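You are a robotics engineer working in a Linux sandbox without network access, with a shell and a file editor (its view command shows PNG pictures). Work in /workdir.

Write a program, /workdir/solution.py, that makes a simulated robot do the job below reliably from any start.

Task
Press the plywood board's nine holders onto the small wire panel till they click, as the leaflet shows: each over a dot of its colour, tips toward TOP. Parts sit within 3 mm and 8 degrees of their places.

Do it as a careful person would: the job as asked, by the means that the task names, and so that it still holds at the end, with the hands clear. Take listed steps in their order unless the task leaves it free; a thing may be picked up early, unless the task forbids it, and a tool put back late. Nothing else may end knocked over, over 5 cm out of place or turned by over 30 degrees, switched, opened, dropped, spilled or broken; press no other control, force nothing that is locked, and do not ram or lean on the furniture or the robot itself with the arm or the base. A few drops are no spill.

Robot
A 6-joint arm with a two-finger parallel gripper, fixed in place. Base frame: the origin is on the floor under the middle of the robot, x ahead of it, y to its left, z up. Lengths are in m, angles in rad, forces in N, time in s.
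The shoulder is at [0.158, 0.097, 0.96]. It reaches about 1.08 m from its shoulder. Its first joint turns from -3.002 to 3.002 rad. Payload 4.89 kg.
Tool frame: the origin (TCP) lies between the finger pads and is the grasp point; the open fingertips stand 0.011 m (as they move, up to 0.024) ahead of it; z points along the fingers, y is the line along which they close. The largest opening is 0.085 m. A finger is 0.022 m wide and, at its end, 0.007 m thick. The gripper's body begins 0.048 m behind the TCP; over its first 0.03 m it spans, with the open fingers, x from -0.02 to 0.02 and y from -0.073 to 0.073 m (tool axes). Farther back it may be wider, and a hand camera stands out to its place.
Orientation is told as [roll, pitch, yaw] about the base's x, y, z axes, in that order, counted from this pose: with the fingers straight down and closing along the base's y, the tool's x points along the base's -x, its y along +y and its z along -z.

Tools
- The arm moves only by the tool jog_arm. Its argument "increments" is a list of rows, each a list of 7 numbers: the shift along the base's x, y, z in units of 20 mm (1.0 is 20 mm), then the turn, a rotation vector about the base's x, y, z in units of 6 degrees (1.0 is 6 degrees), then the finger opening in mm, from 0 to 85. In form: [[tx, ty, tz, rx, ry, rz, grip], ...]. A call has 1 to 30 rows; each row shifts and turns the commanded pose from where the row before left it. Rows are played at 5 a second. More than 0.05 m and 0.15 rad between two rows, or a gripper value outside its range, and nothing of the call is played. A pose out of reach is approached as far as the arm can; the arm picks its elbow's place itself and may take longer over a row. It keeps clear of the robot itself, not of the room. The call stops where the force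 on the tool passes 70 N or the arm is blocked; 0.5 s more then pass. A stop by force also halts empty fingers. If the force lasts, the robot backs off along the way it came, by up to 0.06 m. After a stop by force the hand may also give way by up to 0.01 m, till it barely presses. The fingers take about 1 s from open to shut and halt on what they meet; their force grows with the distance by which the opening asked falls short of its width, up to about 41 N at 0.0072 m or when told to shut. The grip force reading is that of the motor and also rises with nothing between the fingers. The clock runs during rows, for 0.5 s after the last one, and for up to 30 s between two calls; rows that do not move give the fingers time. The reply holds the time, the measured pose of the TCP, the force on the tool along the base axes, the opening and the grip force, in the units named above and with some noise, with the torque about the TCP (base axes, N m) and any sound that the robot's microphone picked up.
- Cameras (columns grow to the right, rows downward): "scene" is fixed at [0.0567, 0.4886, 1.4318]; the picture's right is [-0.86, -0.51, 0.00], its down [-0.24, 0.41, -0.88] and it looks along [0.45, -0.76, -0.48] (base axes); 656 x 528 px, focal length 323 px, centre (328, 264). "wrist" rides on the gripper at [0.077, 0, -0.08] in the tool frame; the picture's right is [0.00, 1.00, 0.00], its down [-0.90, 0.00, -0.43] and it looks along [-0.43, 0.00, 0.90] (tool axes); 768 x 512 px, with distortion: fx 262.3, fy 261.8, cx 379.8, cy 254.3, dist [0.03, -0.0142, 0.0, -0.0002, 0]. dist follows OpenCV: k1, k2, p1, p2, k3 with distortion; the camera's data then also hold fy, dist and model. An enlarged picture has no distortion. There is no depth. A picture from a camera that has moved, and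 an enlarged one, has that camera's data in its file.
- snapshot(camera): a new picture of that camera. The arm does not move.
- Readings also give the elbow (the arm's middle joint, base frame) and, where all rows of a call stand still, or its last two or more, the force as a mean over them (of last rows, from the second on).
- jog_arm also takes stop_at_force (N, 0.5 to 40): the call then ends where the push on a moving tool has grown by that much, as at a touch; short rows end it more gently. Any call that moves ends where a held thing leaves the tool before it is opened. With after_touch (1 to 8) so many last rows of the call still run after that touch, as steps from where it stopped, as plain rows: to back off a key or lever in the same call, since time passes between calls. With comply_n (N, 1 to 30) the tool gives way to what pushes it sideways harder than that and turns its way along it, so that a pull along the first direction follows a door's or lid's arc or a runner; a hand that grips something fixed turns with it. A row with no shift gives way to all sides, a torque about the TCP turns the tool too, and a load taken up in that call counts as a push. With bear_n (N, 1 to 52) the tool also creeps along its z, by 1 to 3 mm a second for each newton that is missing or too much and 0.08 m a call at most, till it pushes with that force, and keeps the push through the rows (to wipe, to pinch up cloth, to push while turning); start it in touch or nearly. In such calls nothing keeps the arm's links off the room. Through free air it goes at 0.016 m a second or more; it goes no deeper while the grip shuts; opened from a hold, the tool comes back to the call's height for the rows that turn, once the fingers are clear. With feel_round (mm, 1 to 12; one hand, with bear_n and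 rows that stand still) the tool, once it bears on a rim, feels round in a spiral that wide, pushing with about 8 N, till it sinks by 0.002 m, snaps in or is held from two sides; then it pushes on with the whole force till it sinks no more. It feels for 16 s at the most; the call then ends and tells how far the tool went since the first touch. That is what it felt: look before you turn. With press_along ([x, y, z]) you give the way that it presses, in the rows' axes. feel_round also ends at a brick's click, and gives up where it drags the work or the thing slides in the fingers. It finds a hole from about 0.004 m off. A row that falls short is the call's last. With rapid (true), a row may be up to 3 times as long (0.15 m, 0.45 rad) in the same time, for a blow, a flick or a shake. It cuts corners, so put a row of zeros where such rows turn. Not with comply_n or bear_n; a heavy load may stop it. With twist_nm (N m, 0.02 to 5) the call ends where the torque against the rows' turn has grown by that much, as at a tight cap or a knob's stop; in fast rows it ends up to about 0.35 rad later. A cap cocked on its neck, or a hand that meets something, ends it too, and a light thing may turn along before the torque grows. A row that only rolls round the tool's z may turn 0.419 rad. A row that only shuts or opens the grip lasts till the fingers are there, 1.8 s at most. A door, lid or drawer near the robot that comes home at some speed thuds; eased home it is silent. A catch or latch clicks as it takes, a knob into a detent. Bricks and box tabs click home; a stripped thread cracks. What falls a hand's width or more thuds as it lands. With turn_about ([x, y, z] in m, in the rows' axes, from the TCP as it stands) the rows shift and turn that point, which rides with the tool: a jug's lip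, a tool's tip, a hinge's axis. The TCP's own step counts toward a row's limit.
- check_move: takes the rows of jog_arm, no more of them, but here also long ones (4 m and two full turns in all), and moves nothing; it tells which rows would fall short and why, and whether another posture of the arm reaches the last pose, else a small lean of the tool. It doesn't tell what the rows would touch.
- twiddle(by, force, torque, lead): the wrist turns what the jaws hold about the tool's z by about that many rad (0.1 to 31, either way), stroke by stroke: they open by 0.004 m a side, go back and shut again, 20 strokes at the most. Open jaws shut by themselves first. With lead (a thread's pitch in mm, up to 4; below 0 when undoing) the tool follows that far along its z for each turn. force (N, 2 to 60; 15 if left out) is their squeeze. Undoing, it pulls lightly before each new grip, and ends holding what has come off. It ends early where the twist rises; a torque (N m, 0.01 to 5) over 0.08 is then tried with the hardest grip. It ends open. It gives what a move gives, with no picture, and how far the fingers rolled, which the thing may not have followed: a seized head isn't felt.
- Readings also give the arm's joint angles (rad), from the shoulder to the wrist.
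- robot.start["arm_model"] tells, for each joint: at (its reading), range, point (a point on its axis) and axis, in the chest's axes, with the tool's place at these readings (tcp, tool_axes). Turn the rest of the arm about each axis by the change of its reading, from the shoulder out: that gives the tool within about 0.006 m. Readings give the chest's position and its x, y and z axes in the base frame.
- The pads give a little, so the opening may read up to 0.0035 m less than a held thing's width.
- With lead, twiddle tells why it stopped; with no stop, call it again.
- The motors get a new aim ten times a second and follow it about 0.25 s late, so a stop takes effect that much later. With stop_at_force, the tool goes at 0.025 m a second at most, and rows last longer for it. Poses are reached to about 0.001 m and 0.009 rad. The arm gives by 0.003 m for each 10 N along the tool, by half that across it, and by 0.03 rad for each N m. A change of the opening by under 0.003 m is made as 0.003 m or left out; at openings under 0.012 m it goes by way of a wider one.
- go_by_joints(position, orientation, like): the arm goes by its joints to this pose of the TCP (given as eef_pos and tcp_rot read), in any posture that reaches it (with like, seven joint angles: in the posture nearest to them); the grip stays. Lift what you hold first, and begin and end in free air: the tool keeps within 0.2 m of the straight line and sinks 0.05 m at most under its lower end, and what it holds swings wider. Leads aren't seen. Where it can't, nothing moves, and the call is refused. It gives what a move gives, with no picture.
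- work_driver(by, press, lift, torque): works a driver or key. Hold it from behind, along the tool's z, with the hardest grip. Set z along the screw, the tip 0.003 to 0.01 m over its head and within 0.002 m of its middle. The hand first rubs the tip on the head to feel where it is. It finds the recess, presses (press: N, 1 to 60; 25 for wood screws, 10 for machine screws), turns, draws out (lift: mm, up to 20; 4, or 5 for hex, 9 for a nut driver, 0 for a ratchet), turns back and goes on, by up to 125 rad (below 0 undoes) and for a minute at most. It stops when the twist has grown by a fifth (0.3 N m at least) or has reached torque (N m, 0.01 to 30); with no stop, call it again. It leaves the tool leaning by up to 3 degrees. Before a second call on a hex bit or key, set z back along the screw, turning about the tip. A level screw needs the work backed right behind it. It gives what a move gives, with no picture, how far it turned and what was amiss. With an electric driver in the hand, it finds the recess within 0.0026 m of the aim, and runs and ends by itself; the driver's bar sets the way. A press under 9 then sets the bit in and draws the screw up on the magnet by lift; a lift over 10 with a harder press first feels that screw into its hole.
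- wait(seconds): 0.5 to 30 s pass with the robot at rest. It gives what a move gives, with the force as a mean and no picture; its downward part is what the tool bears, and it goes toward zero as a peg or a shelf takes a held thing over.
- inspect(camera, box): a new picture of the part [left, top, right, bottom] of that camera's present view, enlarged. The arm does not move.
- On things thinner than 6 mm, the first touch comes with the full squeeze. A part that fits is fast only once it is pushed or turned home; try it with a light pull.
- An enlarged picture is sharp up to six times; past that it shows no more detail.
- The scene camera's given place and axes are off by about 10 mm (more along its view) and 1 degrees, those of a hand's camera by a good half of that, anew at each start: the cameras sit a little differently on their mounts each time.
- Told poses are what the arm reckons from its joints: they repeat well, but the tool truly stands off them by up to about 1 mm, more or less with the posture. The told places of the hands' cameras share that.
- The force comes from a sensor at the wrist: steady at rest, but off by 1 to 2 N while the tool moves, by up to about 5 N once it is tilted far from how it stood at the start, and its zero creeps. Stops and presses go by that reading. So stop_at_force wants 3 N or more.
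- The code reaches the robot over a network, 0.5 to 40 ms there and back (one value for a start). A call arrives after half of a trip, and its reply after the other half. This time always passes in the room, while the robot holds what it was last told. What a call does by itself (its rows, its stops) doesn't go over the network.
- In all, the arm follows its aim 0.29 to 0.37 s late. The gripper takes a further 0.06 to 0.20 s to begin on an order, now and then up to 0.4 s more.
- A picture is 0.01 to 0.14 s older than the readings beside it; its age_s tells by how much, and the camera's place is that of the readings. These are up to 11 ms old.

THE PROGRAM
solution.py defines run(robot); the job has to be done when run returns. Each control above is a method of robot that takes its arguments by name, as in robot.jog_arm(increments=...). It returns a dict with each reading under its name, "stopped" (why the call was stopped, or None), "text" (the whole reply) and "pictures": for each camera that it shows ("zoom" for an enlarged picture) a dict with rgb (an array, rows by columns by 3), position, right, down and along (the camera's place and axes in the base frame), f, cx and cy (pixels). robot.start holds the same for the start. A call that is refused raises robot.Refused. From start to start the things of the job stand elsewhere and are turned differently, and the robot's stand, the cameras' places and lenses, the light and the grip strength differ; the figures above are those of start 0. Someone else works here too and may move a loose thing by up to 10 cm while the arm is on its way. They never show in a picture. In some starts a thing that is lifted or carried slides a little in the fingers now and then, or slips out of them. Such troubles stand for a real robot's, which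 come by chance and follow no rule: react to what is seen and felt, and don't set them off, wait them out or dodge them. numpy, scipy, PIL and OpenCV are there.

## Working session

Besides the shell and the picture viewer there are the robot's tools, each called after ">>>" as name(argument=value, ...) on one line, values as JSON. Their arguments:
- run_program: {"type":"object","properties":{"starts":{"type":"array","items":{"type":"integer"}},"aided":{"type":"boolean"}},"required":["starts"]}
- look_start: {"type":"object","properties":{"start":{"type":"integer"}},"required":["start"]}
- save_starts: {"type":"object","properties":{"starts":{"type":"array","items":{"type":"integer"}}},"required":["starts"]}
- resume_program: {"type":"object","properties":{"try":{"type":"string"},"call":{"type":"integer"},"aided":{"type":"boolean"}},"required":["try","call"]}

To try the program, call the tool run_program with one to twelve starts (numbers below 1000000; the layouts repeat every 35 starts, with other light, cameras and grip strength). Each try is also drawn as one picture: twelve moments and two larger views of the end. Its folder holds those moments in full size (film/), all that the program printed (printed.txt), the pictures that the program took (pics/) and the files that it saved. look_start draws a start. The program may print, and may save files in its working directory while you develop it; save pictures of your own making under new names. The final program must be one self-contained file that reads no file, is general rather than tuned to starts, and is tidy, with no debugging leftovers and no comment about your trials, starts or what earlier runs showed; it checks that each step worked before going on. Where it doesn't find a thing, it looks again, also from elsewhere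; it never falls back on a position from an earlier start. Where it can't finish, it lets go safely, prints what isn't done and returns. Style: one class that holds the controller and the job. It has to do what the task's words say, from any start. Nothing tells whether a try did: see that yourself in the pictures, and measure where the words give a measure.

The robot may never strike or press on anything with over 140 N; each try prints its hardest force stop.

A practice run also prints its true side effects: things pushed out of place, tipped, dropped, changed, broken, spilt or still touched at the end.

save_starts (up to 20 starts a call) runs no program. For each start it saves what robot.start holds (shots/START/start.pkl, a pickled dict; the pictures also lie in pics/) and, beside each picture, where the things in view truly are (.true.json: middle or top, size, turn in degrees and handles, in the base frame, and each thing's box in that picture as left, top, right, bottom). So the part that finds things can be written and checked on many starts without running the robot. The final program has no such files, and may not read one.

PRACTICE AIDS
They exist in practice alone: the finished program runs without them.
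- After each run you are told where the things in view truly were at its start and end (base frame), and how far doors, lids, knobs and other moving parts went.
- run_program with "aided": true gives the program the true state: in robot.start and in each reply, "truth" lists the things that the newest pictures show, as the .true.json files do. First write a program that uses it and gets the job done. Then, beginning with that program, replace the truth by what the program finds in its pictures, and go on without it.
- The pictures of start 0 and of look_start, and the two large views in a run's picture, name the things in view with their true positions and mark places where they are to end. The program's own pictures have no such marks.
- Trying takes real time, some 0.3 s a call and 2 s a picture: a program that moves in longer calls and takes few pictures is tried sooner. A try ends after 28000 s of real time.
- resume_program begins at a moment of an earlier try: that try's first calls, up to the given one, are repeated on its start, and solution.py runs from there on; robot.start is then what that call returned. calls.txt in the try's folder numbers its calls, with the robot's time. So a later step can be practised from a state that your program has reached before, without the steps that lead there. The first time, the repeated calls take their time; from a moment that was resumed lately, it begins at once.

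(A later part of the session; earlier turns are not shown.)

```bash
cd /workdir && ls -la . dev dev/src && wc -l dev/src/* && cat dev/src/10_geometry.py
```

```text
.:
total 68
drwxr-xr-x  8 agent agent  4096 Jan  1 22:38 .
drwxr-xr-x 22 root  root   4096 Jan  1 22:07 ..
drwxr-xr-x  3 agent agent  4096 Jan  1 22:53 dev
drwxr-xr-x  2 agent agent  4096 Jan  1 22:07 pics
drwxr-xr-x 16 agent agent  4096 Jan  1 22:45 runs
drwxr-xr-x 22 agent agent  4096 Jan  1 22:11 shots
-rw-r--r--  1 agent agent 28749 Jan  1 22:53 solution.py
drwxr-xr-x  3 agent agent  4096 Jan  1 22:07 start0
drwxr-xr-x  2 agent agent  4096 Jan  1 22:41 v

dev:
total 115340
drwxr-xr-x 3 agent agent      4096 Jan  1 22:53 .
drwxr-xr-x 8 agent agent      4096 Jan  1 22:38 ..
-rw-r--r-- 1 agent agent      2539 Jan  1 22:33 base.py
-rw-r--r-- 1 agent agent      2263 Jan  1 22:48 brd.py
-rw-r--r-- 1 agent agent       241 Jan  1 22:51 build.py
-rw-r--r-- 1 agent agent       208 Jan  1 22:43 cal0.npy
-rw-r--r-- 1 agent agent      3629 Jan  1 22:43 cal0.py
-rw-r--r-- 1 agent agent       208 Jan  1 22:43 cal1.npy
-rw-r--r-- 1 agent agent       208 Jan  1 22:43 cal2.npy
-rw-r--r-- 1 agent agent       208 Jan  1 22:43 cal3.npy
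-rw-r--r-- 1 agent agent       208 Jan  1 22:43 cal4.npy
-rw-r--r-- 1 agent agent       208 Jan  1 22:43 cal5.npy
-rw-r--r-- 1 agent agent       208 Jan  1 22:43 cal6.npy
-rw-r--r-- 1 agent agent       208 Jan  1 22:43 cal7.npy
-rw-r--r-- 1 agent agent       208 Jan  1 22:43 cal8.npy
-rw-r--r-- 1 agent agent       208 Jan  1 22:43 cal9.npy
-rw-r--r-- 1 agent agent 117976453 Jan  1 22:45 geo0.pkl
-rw-r--r-- 1 agent agent      6954 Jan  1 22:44 geo0.py
-rw-r--r-- 1 agent agent       534 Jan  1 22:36 mont.py
-rw-r--r-- 1 agent agent     27590 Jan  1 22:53 sol.py
drwxr-xr-x 2 agent agent      4096 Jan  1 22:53 src
-rw-r--r-- 1 agent agent       488 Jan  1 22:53 t_find.py
-rw-r--r-- 1 agent agent      1014 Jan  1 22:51 t_ik.py
-rw-r--r-- 1 agent agent      1289 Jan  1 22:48 wires.py
-rw-r--r-- 1 agent agent      1157 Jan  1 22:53 x_collect.py

dev/src:
total 44
drwxr-xr-x 2 agent agent  4096 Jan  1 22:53 .
drwxr-xr-x 3 agent agent  4096 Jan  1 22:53 ..
-rw-r--r-- 1 agent agent  4569 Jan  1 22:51 10_geometry.py
-rw-r--r-- 1 agent agent  7155 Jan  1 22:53 30_hand.py
-rw-r--r-- 1 agent agent  5726 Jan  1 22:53 40_pictures.py
-rw-r--r-- 1 agent agent 10140 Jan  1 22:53 70_control.py
  121 dev/src/10_geometry.py
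  139 dev/src/30_hand.py
  112 dev/src/40_pictures.py
  194 dev/src/70_control.py
  566 total
"""Press the nine holders onto the wire panel, in the leaflet's order.

The hand camera finds the panel by its printed dots, which also calibrate the camera's mount.
Each holder is located by fitting its shape to several views.  A holder that lies on its side is
taken with a leaning hand and stood up on the board, then taken from above, pressed onto its wire
crossing until it clicks, and checked with a light pull and a look.

Poses are 4x4 matrices in the robot's base frame.  The board's frame has its origin on the plywood
under the panel's middle, y toward TOP and z up.  A holder's frame has its origin between the ends
of its legs, y toward its tips and z away from the legs.
"""
from types import SimpleNamespace as Record

import cv2
import numpy as np
from scipy import ndimage
from scipy.optimize import least_squares
from scipy.spatial import ConvexHull
from scipy.spatial.transform import Rotation

MM = 0.001
DEG = np.pi / 180
UP = np.array([0.0, 0.0, 1.0])

# The leaflet's steps: the holder's colour and its wire crossing, in cells from the panel's middle.
LEAFLET = [("black", -3, 1), ("orange", -1, 1), ("green", 1, 1), ("green", 3, 1),
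           ("blue", -2, 0), ("blue", 2, 0), ("white", -3, -1), ("white", 0, -1), ("white", 3, -1)]
NAMES = {"black": "caliper sleeve", "orange": "pliers fork", "green": "long clip hook",
         "blue": "pen loop", "white": "short clip hook"}
PITCH = 36.5 * MM
DOTS = np.array([[column * PITCH, row * PITCH, 0.0] for _, column, row in LEAFLET])
DOT_RADIUS = 13.5 * MM
BOARD_THICKNESS = 9 * MM
SEAT_HEIGHT = 3 * MM


# ---------------------------------------------------------------- geometry

def unit(v):
    return v / (np.linalg.norm(v, axis=-1, keepdims=True) + 1e-12)


def dot(a, b):
    return (a * b).sum(-1)


def frame(position=(0.0, 0.0, 0.0), axes=np.eye(3)):
    """Pose(s) from position(s) and rotation matrices."""
    position, axes = np.asarray(position, float), np.asarray(axes, float)
    pose = np.zeros(np.broadcast_shapes(position.shape[:-1], axes.shape[:-2]) + (4, 4))
    pose[..., :3, :3], pose[..., :3, 3], pose[..., 3, 3] = axes, position, 1.0
    return pose


def turn(vector):
    """Rotation matrices of rotation vectors."""
    vector = np.asarray(vector, float)
    return Rotation.from_rotvec(vector.reshape(-1, 3)).as_matrix().reshape(vector.shape + (3,))


def spin(angle):
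    """Pose(s) turned about z."""
    return frame(axes=turn(np.multiply.outer(angle, UP)))


def inverse(pose):
    axes = np.swapaxes(pose[..., :3, :3], -1, -2)
    return frame(-(axes @ pose[..., :3, 3:])[..., 0], axes)


def apply(pose, points):
    """Points (n, 3) moved by each pose."""
    return points @ np.swapaxes(pose[..., :3, :3], -1, -2) + pose[..., None, :3, 3]


def shifted(pose, offset):
    return frame(offset) @ pose


def difference(a, b):
    """The shift and the rotation vector that take pose a to pose b."""
    return b[:3, 3] - a[:3, 3], Rotation.from_matrix(b[:3, :3] @ a[:3, :3].T).as_rotvec()


def grid(*axes):
    """All combinations of the given coordinates, one per row."""
    return np.stack(np.meshgrid(*axes, indexing="ij"), -1).reshape(-1, len(axes))


def box(x0, x1, y0, y1, z0, z1):
    """The lowest and the highest corner of a box that is given in mm."""
    return np.sort(np.array([[x0, y0, z0], [x1, y1, z1]]) * MM, axis=0)


def corners(bounds):
    return grid(*bounds.T)


def skin(bounds, step):
    """Points on the surface of a box, at most a step apart."""
    points = grid(*[np.linspace(a, b, int(np.ceil((b - a) / step)) + 1) for a, b in bounds.T])
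    return points[((points == bounds[0]) | (points == bounds[1])).any(1)]


def board_boxes():
    """The plywood with its rim and name plate; the panel's brackets and frame; the wires."""
    wood = [box(-300, 300, -96, 104, -9, 0), box(-300, 300, -96, -90, 0, 4),
            box(-300, 300, 98, 104, 0, 4), box(-300, -294, -96, 104, 0, 4),
            box(294, 300, -96, 104, 0, 4), box(-290, -170, 92, 98, 0, 24)]
    border = []
    for a in (-1, 1):
        border += [box(-149, 149, 70 * a, 76 * a, 7, 13), box(143 * a, 149 * a, -76, 76, 7, 13),
                   box(-12, 12, 76 * a, 82.5 * a, 0, 12), box(149 * a, 155.5 * a, -12, 12, 0, 12)]
        border += [box(133 * a, 155.5 * a, 60 * b, 82.5 * b, 0, 12) for b in (-1, 1)]
    wires = [box(x - 1.5, x + 1.5, -73, 73, 7, 10) for x in np.arange(-3, 4) * PITCH / MM]
    wires += [box(-146, 146, y - 1.5, y + 1.5, 10, 13) for y in np.arange(-1, 2) * PITCH / MM]
    return wood, border, wires


WOOD, BORDER, WIRES = board_boxes()
```

```bash
cd /workdir && cat dev/src/30_hand.py dev/src/40_pictures.py
```

```text
# ---------------------------------------------------------------- the hand and the arm

PAD_HALF_WIDTH = 11 * MM
PAD_LENGTH = 37.5 * MM
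WIDE_OPEN = 85 * MM
HAND_DOWN = np.diag([-1.0, 1.0, -1.0])


def tip_reach(opening):
    """How far the fingertips stand ahead of the TCP: they swing on links of 57.5 mm."""
    return np.sqrt((57.5 * MM) ** 2 - (opening / 2 - 5.5 * MM) ** 2) - 33 * MM


# A finger's boxes have y counted from its pad's face and z from its tip.
FINGER_BOXES = [box(-11, 11, 0, 7.5, -38, 0), box(-8, 8, 7, 14.5, -38, -10)]
LINK_BOXES = [box(-14, 14, 2, 34, -52, -36), box(-19.5, 19.5, 2, 14, -66, -38)]
BODY_BOXES = [box(-20, 20, -73, 73, -80, -48), box(-55, -30, -14, 14, -110, -62),
              box(58, 97, -18, 18, -108, -66), box(35, 60, -8, 8, -118, -90)]
FINGER_POINTS = np.vstack([skin(FINGER_BOXES[0], 2.8 * MM), skin(FINGER_BOXES[1], 4 * MM)])
LINK_POINTS = np.vstack([skin(b, 8 * MM) for b in LINK_BOXES])
BODY_POINTS = np.vstack(
    [skin(b, 14 * MM) for b in BODY_BOXES]
    + [[0.04 * np.cos(a), 0.04 * np.sin(a), -z]
       for a, z in grid(np.arange(16) * np.pi / 8, np.arange(0.08, 0.2, 0.015))])


def on_both_fingers(points, opening):
    """Points of a finger, in the tool's frame, for both fingers at each opening."""
    opening = np.asarray(opening, float)
    right = points + np.stack([0 * opening, opening / 2, tip_reach(opening)], -1)[..., None, :]
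    return np.concatenate([right, right * [1, -1, 1]], -2)


def arm_measures(start):
    """Link lengths and joint ranges of the six-joint arm, from the model that it tells."""
    model = start["arm_model"]
    point, across = np.array(model["point"]), np.array(model["axis"][1])

    def length(a, b):
        return np.linalg.norm(np.cross(point[b] - point[a], across))

    to_tcp = np.array(model["tcp"]) - point[5]
    return Record(shoulder=point[0] + start["chest position"], upper=length(1, 3), fore=length(3, 4),
                  side=dot(point[5] - point[0], across), wrist=abs(dot(to_tcp, model["axis"][5])),
                  hand=abs(dot(to_tcp, model["axis"][6])),
                  ranges=np.array(model["range"])[[0, 1, 3, 4, 5, 6]])


def posture(arm, pose):
    """The elbow-up posture for each tool pose: is it in reach, its angles, points along the arm.

    The angles are the arm's heading, the wrist's pitch and sideways swing, and the hand's roll.
    """
    x, z = pose[..., :3, 0], pose[..., :3, 2]
    centre = pose[..., :3, 3] - arm.hand * z - arm.shoulder
    spread = np.maximum(np.hypot(centre[..., 0], centre[..., 1]), arm.side)
    heading = np.arctan2(centre[..., 1], centre[..., 0]) - np.arcsin(arm.side / spread)
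    ahead = np.stack([np.cos(heading), np.sin(heading), 0 * heading], -1)
    left = np.cross(UP, ahead)
    link = unit(np.cross(z, left))
    wrist = centre - arm.wrist * link
    out, high = dot(wrist, ahead), wrist[..., 2]
    bend = (out ** 2 + high ** 2 - arm.upper ** 2 - arm.fore ** 2) / (2 * arm.upper * arm.fore)
    bend = np.arccos(np.clip(bend, -1, 1))
    lift = np.arctan2(out, high) - np.arctan2(arm.fore * np.sin(bend), arm.upper + arm.fore * np.cos(bend))
    pitch = np.arctan2(-link[..., 2], dot(link, ahead))
    swing = np.arccos(np.clip(dot(z, left), -1, 1))
    roll = np.arctan2(-dot(x, np.cross(z, link)), -dot(x, link))
    joints = np.stack([heading, lift, bend, lift + bend - pitch, swing, roll], -1)
    reachable = ((joints > arm.ranges[:, 0] + 0.06) & (joints < arm.ranges[:, 1] - 0.06)).all(-1)
    reachable &= (bend > 0.25) & (np.sin(swing) > 0.4) & (spread > 0.3)
    elbow = arm.upper * (ahead * np.sin(lift)[..., None] + UP * np.cos(lift)[..., None])
    fore_end = wrist - arm.side * left
    points = [centre + 0.04 * z, centre - 0.02 * z, wrist + 0.04 * link, wrist - 0.02 * link,
              wrist - 0.06 * left, fore_end - 0.02 * left]
    points += [fore_end + share * (elbow - fore_end) for share in np.arange(1, 9) / 8]
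    return reachable, np.stack([heading, pitch, swing, roll], -1), np.stack(points, -2) + arm.shoulder


def glide(arm, start, goal, step, turn_step):
    """Poses on the straight way from start to goal, the hand turning as its joints allow."""
    first, last = posture(arm, np.stack([start, goal]))[1]
    way = goal[:3, 3] - start[:3, 3]
    for count in range(max(1, int(np.ceil(np.linalg.norm(way) / step))), 500):
        share = np.linspace(0, 1, count + 1)[:, None]
        heading, pitch, swing, roll = (first + share * (last - first)).T[..., None]
        ahead = np.concatenate([np.cos(heading), np.sin(heading), 0 * heading], -1)
        left = np.cross(UP, ahead)
        link = ahead * np.cos(pitch) - UP * np.sin(pitch)
        z = np.cross(left, link) * np.sin(swing) + left * np.cos(swing)
        x = -link * np.cos(roll) - np.cross(z, link) * np.sin(roll)
        axes = np.stack([x, np.cross(z, x), z], -1)
        if (1 + 2 * np.cos(turn_step) <= (axes[1:] * axes[:-1]).sum((1, 2))).all():
            break
    return frame(start[:3, 3] + share * way, axes)[1:]


# ---------------------------------------------------------------- what is in the way

def height_field(points, area, cell):
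    """The highest point in each cell of an area of the board's frame; at least the desk."""
    size = np.round((area[1] - area[0]) / cell).astype(int)
    heights = np.full(size, -BOARD_THICKNESS, np.float32)
    index = np.floor((points[:, :2] - area[0]) / cell).astype(int)
    inside = ((index >= 0) & (index < size)).all(1)
    np.maximum.at(heights, tuple(index[inside].T), points[inside, 2].astype(np.float32))
    return Record(heights=heights, origin=area[0], cell=cell)


def padded(field, radius):
    """The heights at which a ball's middle rests on the field."""
    steps = np.arange(-int(radius / field.cell + 0.5), int(radius / field.cell + 0.5) + 1) * field.cell
    gap = np.maximum(np.hypot(*np.meshgrid(steps, steps)) - field.cell / 2, 0)
    ball = np.sqrt(np.maximum(radius ** 2 - gap ** 2, 0))
    heights = ndimage.grey_dilation(field.heights, footprint=gap < radius, structure=ball)
    return Record(heights=heights, origin=field.origin, cell=field.cell)


def headroom(field, points):
    """How far points of the board's frame stand above the field."""
    index = ((points[..., :2] - field.origin) / field.cell).astype(int)
    index = np.clip(index, 0, np.array(field.heights.shape) - 1)
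    return points[..., 2] - field.heights[index[..., 0], index[..., 1]]


def relief(points):
    """Padded height fields for the fingers (three margins), their links, the hand and the arm."""
    near = height_field(points, np.array([[-0.5, -0.25], [0.5, 0.3]]), MM)
    whole = np.array([[-1.0, -0.5], [1.0, 0.7]])
    return Record(bare=near, fingers=[padded(near, r * MM) for r in (0.9, 1.8, 3.2)],
                  links=padded(height_field(points, whole, 2.5 * MM), 5 * MM),
                  body=padded(height_field(points, whole, 5 * MM), 11 * MM),
                  arm=padded(height_field(points, whole, 12 * MM), 60 * MM))


BOARD_POINTS = np.vstack([grid(np.arange(a[0], b[0], 0.9 * MM), np.arange(a[1], b[1], 0.9 * MM), b[2:])
                          for a, b in WOOD + BORDER + WIRES])


# ---------------------------------------------------------------- pictures

def project(view, points):
    """Pixels (column, row) and depths of points."""
    local = (points - view.pose[:3, 3]) @ view.pose[:3, :3]
    depth = np.maximum(local[..., 2:], 1e-3)
    return local[..., :2] / depth * view.focal + view.centre, depth[..., 0]


def rays(view, pixels):
    """Directions through pixels, scaled to a depth of one."""
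    flat = (pixels - view.centre) / view.focal
    return np.concatenate([flat, np.ones_like(flat[..., :1])], -1) @ view.pose[:3, :3].T


def within(view, pixels, margin=0):
    return ((pixels >= margin) & (pixels <= np.array(view.rgb.shape[1::-1]) - 1 - margin)).all(-1)


def sample(image, pixels):
    """The image's values at pixels of any arrangement, interpolated."""
    flat = pixels.reshape(-1, 2).astype(np.float32)
    table = np.resize(flat, (len(flat) // 1024 + 1, 1024, 2))
    values = cv2.remap(image, table, None, cv2.INTER_LINEAR, borderMode=cv2.BORDER_REPLICATE)
    return values.reshape(-1, *image.shape[2:])[:len(flat)].reshape(pixels.shape[:-1] + image.shape[2:])


def blurred(image, sigma):
    return cv2.GaussianBlur(image.astype(np.float32), (0, 0), sigma)


def find_panel(view):
    """The board's pose from the leaflet's pattern of coloured dots, or None."""
    red, green, blue = np.moveaxis(np.log(blurred(view.rgb, 0.7) + 15), -1, 0)
    masks = {"green": green - np.maximum(red, blue) > 0.15,
             "blue": (blue - red > 0.4) & (blue - green > 0.12),
             "orange": (red - green > 0.3) & (red - blue > 0.85)}
    brightness = blurred(green, 1.5)
    names = [step[0] for step in LEAFLET]
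    over_dot = DOTS[:, None] + grid([-6.5 * MM, 6.5 * MM], [-6.5 * MM, 6.5 * MM], [0.0])
    beside_dot = DOTS[:, None] + grid([-PITCH / 2, PITCH / 2], [-PITCH / 2, PITCH / 2], [0.0])
    best, found = 0.55, None
    for colour in ("blue", "green"):
        first, second = DOTS[[name == colour for name in names]]
        spots = []
        for sigma in (1.5, 3.5):
            _, _, stats, middles = cv2.connectedComponentsWithStats(np.uint8(blurred(masks[colour], sigma) > 0.3))
            spots += list(middles[1:][np.argsort(-stats[1:, cv2.CC_STAT_AREA])[:15]])
        ways = [way / -way[2] for way in rays(view, np.reshape(spots, (-1, 2))) if way[2] < -0.2]
        for a, b in ((a, b) for a in ways for b in ways):
            height = np.linalg.norm(second - first) / (np.linalg.norm(b - a) + 1e-9)
            if not 0.1 < height < 0.9:
                continue
            board = frame(view.pose[:3, 3] + height * a) @ spin(np.arctan2(*(b - a)[1::-1])) @ frame(-first)
            pixels = project(view, apply(board, over_dot))[0]
            if not within(view, pixels).all():
                continue
            columns, rows = np.moveaxis(np.round(pixels).astype(int), -1, 0)
            sheet = np.median(sample(brightness, project(view, apply(board, beside_dot))[0]), axis=1)
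            lighter = np.median(brightness[rows, columns], axis=1) - sheet
            shares = [masks[name][rows[k], columns[k]].mean() if name in masks
                      else float(lighter[k] > 0.03 if name == "white" else lighter[k] < -0.15)
                      for k, name in enumerate(names)]
            score = np.mean(shares) - 0.5 * sum(share == 0 for share in shares[:6])
            if score > best:
                best, found = score, board
    return found


def dot_centres(view, board):
    """The dots that the view shows near where the board's pose puts them: places and pixels."""
    angles = np.arange(72) * np.pi / 36
    spokes = np.stack([np.cos(angles), np.sin(angles), 0 * angles], -1)
    radii = np.arange(5, 19, 0.1) * MM
    shifts = grid(*[np.arange(-4, 4.1, 0.25) * MM] * 2, [0.0])
    image, places, pixels = blurred(view.rgb, 0.6), [], []
    for place in DOTS:
        along = project(view, apply(board, place + spokes[:, None] * radii[:, None]))[0]
        if not within(view, along).all():
            continue
        colours = sample(image, along)
        contrast = unit(np.median(colours[:, :40], axis=(0, 1)) - np.median(colours[:, -10:], axis=(0, 1)))
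        drop = -ndimage.gaussian_filter1d(colours @ contrast, 2.0, axis=1, order=1)
        rim = spokes * radii[40 + drop[:, 40:].argmax(1), None]
        miss = np.linalg.norm(rim - shifts[:, None], axis=-1) - DOT_RADIUS
        guess = shifts[np.exp(-(miss / (0.5 * MM)) ** 2).sum(1).argmax()]
        circle = least_squares(lambda c: (np.linalg.norm(rim[:, :2] - c[:2], axis=1) - c[2]) / MM,
                               [guess[0], guess[1], DOT_RADIUS], loss="cauchy", f_scale=0.15, x_scale=MM)
        on_rim = abs(circle.fun) < 0.3
        if on_rim.mean() > 0.4 and np.linalg.norm(spokes[on_rim].mean(0)) < 0.4:
            places.append(place)
            pixels.append(project(view, apply(board, place[None] + [*circle.x[:2], 0.0]))[0][0])
    return np.reshape(places, (-1, 3)), np.reshape(pixels, (-1, 2))


def calibrate(sightings, board):
    """The camera's offset on its mount and the level board's pose, from (view, places, pixels)."""
    def poses(x):
        return frame(x[:3], turn(x[3:6])), shifted(board, x[6:9]) @ spin(x[9])

    def misses(x):
        offset, moved = poses(x)
        rows = [x[:3] / (16 * MM), x[3:6] / (1.3 * DEG)]
        for view, places, pixels in sightings:
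            trial = Record(pose=view.told @ offset, focal=view.focal, centre=view.centre)
            rows.append((project(trial, apply(moved, places))[0] - pixels).ravel())
        return np.concatenate(rows)

    fit = least_squares(misses, np.zeros(10), loss="soft_l1", f_scale=0.4, x_scale=MM)
    return *poses(fit.x), np.median(abs(fit.fun[6:]))
```

```bash
cd /workdir && cat dev/src/70_control.py dev/x_collect.py dev/build.py
```

```text
# ---------------------------------------------------------------- the controller and the job

class Setback(Exception):
    """A step did not go as planned."""


class PanelFitter:
    """Moves the arm, keeps track of the things on the desk, and fits the holders."""

    def __init__(self, robot):
        self.robot = robot
        self.arm = arm_measures(robot.start)
        self.note(robot.start)
        self.opening = WIDE_OPEN
        self.lens = robot.start["pictures"]["wrist"]
        self.mount = inverse(self.pose) @ self.camera_pose(self.lens)
        self.mount_error = np.eye(4)
        self.board = None
        self.relief = None
        self.clutter = np.zeros((0, 3))
        self.holders = []
        self.held = None

    # ------------------------------------------------------------ moving

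    def note(self, reply):
        """Keep the readings of a reply."""
        self.reply = reply
        self.pose = frame(reply["eef_pos"], Rotation.from_euler("xyz", reply["tcp_rot"]).as_matrix() @ HAND_DOWN)
        self.gap = reply["finger_gap"]

    def play(self, poses, opening=None, **options):
        """Send the tool through these poses, one row each; return why it stopped, if it did."""
        self.opening = self.opening if opening is None else float(np.clip(opening, 0, WIDE_OPEN))
        rows = []
        for before, after in zip([self.pose, *poses], poses):
            shift, twist = difference(before, after)
            rows.append([*map(float, shift / (20 * MM)), *map(float, twist / (6 * DEG)), self.opening / MM])
        for first in range(0, len(rows), 30):
            self.note(self.robot.jog_arm(increments=rows[first:first + 30], **options))
            if self.reply["stopped"]:
                return self.reply["stopped"]
        return None

    def slide(self, offset, step=10 * MM, opening=None, **options):
        """Shift the tool along a straight line."""
        count = max(1, int(np.ceil(np.linalg.norm(offset) / step)))
        return self.play(shifted(self.pose, np.outer(np.arange(1, count + 1) / count, offset)), opening, **options)

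    def set_fingers(self, opening):
        self.play([self.pose] * 3, opening)

    def clearance(self, poses, opening, terrain=None):
        """For each pose: 0 if it is out of reach or hits something, else 1 to 3 by the fingers' room."""
        terrain = terrain or self.relief
        reachable, _, arm_points = posture(self.arm, poses)
        grade = np.where(reachable, 3, 0)
        if terrain is None:
            return grade
        to_board = inverse(self.board)
        local, opening = to_board @ poses, np.broadcast_to(opening, len(poses))
        checks = [(terrain.arm, lambda k: apply(to_board, arm_points[k])),
                  (terrain.links, lambda k: apply(local[k], on_both_fingers(LINK_POINTS, opening[k]))),
                  (terrain.body, lambda k: apply(local[k], BODY_POINTS))]
        for field, points in checks:
            left = np.flatnonzero(grade)
            grade[left[headroom(field, points(left)).min(1) < 0]] = 0
        left = np.flatnonzero(grade)
        fingers = apply(local[left], on_both_fingers(FINGER_POINTS, opening[left]))
        grade[left] = sum(headroom(field, fingers).min(1) > 0 for field in terrain.fingers)
        return grade

    def route(self, goal):
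        """Rows of a free way to the goal, going higher or nearer the robot if need be; or None."""
        step, turn_step = (25 * MM, 0.11) if self.held else (42 * MM, 0.135)
        inward = -unit((self.pose[:3, 3] + goal[:3, 3] - 2 * self.arm.shoulder) * [1, 1, 0])
        level = max(self.pose[2, 3], goal[2, 3])
        ways = [[goal]]
        for back, rise in ((0, 0), (0, 0.03), (0, 0.07), (0.06, 0.05), (0.06, 0.12), (0.15, 0.1), (0.2, 0.25)):
            ways.append([shifted(end, inward * back + UP * (level + rise - end[2, 3]))
                         for end in (self.pose, goal)] + [goal])
        for stops in ways:
            legs = list(zip([self.pose, *stops], stops))
            dense = np.concatenate([glide(self.arm, a, b, 8 * MM, 0.06) for a, b in legs])
            away = np.minimum(*(np.linalg.norm(dense[:, :3, 3] - end[:3, 3], axis=1) for end in (self.pose, goal)))
            lowered = shifted(dense, -UP * np.minimum(away / 2, 12 * MM)[:, None])
            free = self.clearance(lowered, max(self.opening, self.gap)) > 0
            if self.held and self.relief:
                carried = apply(inverse(self.board) @ lowered @ self.held.in_hand, self.held.shape.corners)
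                free &= headroom(self.relief.links, carried).min(1) > 0
            if free.all() and posture(self.arm, dense)[0].all():
                rows = [row for a, b in legs for row in (*glide(self.arm, a, b, step, turn_step), b)]
                return rows[:-1]
        return None

    def travel(self, goal):
        """Go to a pose in free air."""
        rows = self.route(goal)
        if rows is None:
            raise Setback("no free way")
        stopped = self.play(rows)
        shift, twist = difference(self.pose, goal)
        if stopped or np.linalg.norm(shift) > 4 * MM or np.linalg.norm(twist) > 2 * DEG:
            raise Setback(f"the arm fell short: {stopped}")

    # ------------------------------------------------------------ looking

    @staticmethod
    def camera_pose(picture):
        axes = np.array([picture["right"], picture["down"], picture["along"]]).T
        return frame(picture["position"], Rotation.from_matrix(axes).as_matrix())

    def picture(self, target=None, zoom=1.0):
        """A view from the hand camera, enlarged around the target."""
        size = np.array(self.lens["rgb"].shape[1::-1])
        middle = size / 2
        if target is not None:
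            camera = Record(pose=self.pose @ self.mount @ self.mount_error, focal=self.lens["f"],
                            centre=np.array([self.lens["cx"], self.lens["cy"]]))
            middle = np.clip(project(camera, target)[0], size / zoom / 2, size - size / zoom / 2)
        area = [int(round(v)) for v in (*(middle - size / zoom / 2), *(middle + size / zoom / 2))]
        shot = self.robot.inspect(camera="wrist", box=area)["pictures"]["zoom"]
        told = self.camera_pose(shot)
        return Record(rgb=np.asarray(shot["rgb"])[..., :3], told=told, pose=told @ self.mount_error,
                      focal=shot["f"], centre=np.array([shot["cx"], shot["cy"]]) - 0.5,
                      tool=self.pose, gap=self.gap)

    def go_to_view(self, target, offset, raised=10 * DEG, rolls=np.arange(-180, 180, 15) * DEG):
        """Bring the camera to target + offset, or as near to that as it can go.

        The target appears `raised` above the picture's middle, where no finger hides it.
        """
        inward = -unit((target - self.arm.shoulder) * [1, 1, 0])
        distance, poses, costs = np.linalg.norm(offset), [], []
        for back, more in grid(np.arange(0, 0.9, 0.1), [0.0, 0.15, 0.3]):
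            away = unit(offset / distance + back * inward + more * UP)
            right = unit(np.cross(self.board[:3, 0] * -1.0, away))
            right = np.cross(away, right)
            axes = np.stack([right, np.cross(-away, right), -away], -1)
            cameras = frame(target + away * distance * (1 + more), axes) @ spin(rolls)
            poses.append(cameras @ frame(axes=turn([-raised, 0, 0])) @ inverse(self.mount @ self.mount_error))
            costs.append(np.full(len(rolls), 8 * back + 10 * more))
        poses, costs = np.concatenate(poses), np.concatenate(costs)
        costs += 0.5 * np.linalg.norm(posture(self.arm, poses)[1] - posture(self.arm, self.pose)[1], axis=1)
        costs[self.clearance(shifted(poses, -15 * MM * UP), WIDE_OPEN) * posture(self.arm, poses)[0] == 0] = np.inf
        for k in np.argsort(costs)[:8]:
            if np.isfinite(costs[k]) and self.route(poses[k]) is not None:
                return self.travel(poses[k])
        raise Setback("no place to look from")

    def on_board(self, x, y, z=0.0):
        return apply(self.board, np.array([[x, y, z]]))[0]

    def look_from(self, target, offset, zoom, **options):
        """A view of the target from an offset along the board's axes."""
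        self.go_to_view(target, self.board[:3, :3] @ offset, **options)
        return self.picture(target, zoom)

    # ------------------------------------------------------------ getting to know the desk

    def find_board(self):
        """Pan the raised hand until its camera sees the panel."""
        outward = self.pose[:3, 3] - self.arm.shoulder
        heading = np.arctan2(outward[1], outward[0])
        self.travel(shifted(self.pose, UP * max(0.0, 0.33 - outward[2])))
        for radius, pan in ((r, p) for r in (0.5, 0.62) for p in (0, -35, 35, -70, 70, -105, 105)):
            try:
                self.travel(frame(self.arm.shoulder) @ spin(heading + pan * DEG)
                            @ frame([radius, 0.0, 0.35], turn([0, -10 * DEG, 0]) @ HAND_DOWN))
            except Setback:
                continue
            self.board = find_panel(self.picture())
            if self.board is not None:
                return
        raise Setback("the wire panel is nowhere to be seen")

    def calibrate_camera(self):
        """Look at the dots from several sides to learn the camera's true mount and the board's pose."""
        sightings = []
        for offset, roll in (((0, -0.06, 0.24), 0), ((-0.14, -0.06, 0.21), -60), ((0, -0.16, 0.2), 0),
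                             ((0.12, -0.08, 0.22), 60), ((0.1, -0.04, 0.23), 0), ((-0.1, -0.1, 0.22), 0)):
            try:
                view = self.look_from(self.on_board(0, 0), offset, 2, rolls=(roll + np.arange(-30, 31, 15)) * DEG)
            except Setback:
                continue
            board = find_panel(view)
            if board is not None:
                sightings.append((view, *dot_centres(view, board)))
        if sum(len(places) >= 5 for _, places, _ in sightings) < 3:
            raise Setback("the panel's dots can't be made out")
        self.mount_error, self.board, _ = calibrate(sightings, self.board)
        return sightings

import pickle,time
def run(robot):
    f=PanelFitter(robot); D={}
    f.find_board(); print('board',f.board[:3,3].round(3))
    D['stereo']=[]
    for x in (0.25,-0.15):
        f.go_to_view(f.on_board(x,0.12), f.board[:3,:3]@[0,-0.3,0.42],rolls=np.zeros(1))
        a=f.picture(); f.slide(f.pose[:3,1]*0.04,0.04); D['stereo'].append((a,f.picture()))
    f.relief=relief(np.vstack([BOARD_POINTS,grid(np.arange(0.35,0.8,0.004),np.arange(0.0,0.3,0.004),[0.25])]))
    S=f.calibrate_camera(); D['cal']=S
    print([len(s[1]) for s in S],f.mount_error[:3,3].round(4),f.board[:3,3].round(4),calibrate(S,f.board)[2])
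    D['survey']=[]
    for x,y in ((-0.36,-0.08),(-0.26,0.05),(-0.17,-0.1),(-0.02,0.05),(0.1,-0.1),(0.2,0.05),(0.31,-0.08)):
        try:
            f.go_to_view(f.on_board(x,0.03),f.board[:3,:3]@[0,y-0.03,0.22],raised=15*DEG,rolls=np.r_[-20:21:10,160:201:10]*DEG)
        except Setback as e:
            print(x,y,e); continue
        D['survey'].append((f.picture(),f.picture(f.on_board(np.clip(x,-0.24,0.24),0),2)))
    D['board']=f.board; D['err']=f.mount_error; D['truth']=robot.start.get('truth')
    pickle.dump(D,open('data.pkl','wb'))
import glob,sys
src=''.join(open(f).read() for f in sorted(glob.glob('/workdir/dev/src/*.py')))
open('/workdir/dev/sol.py','w').write(src)
for extra in sys.argv[1:]: src+='\n\n'+open(extra).read()
open('/workdir/solution.py','w').write(src)
```

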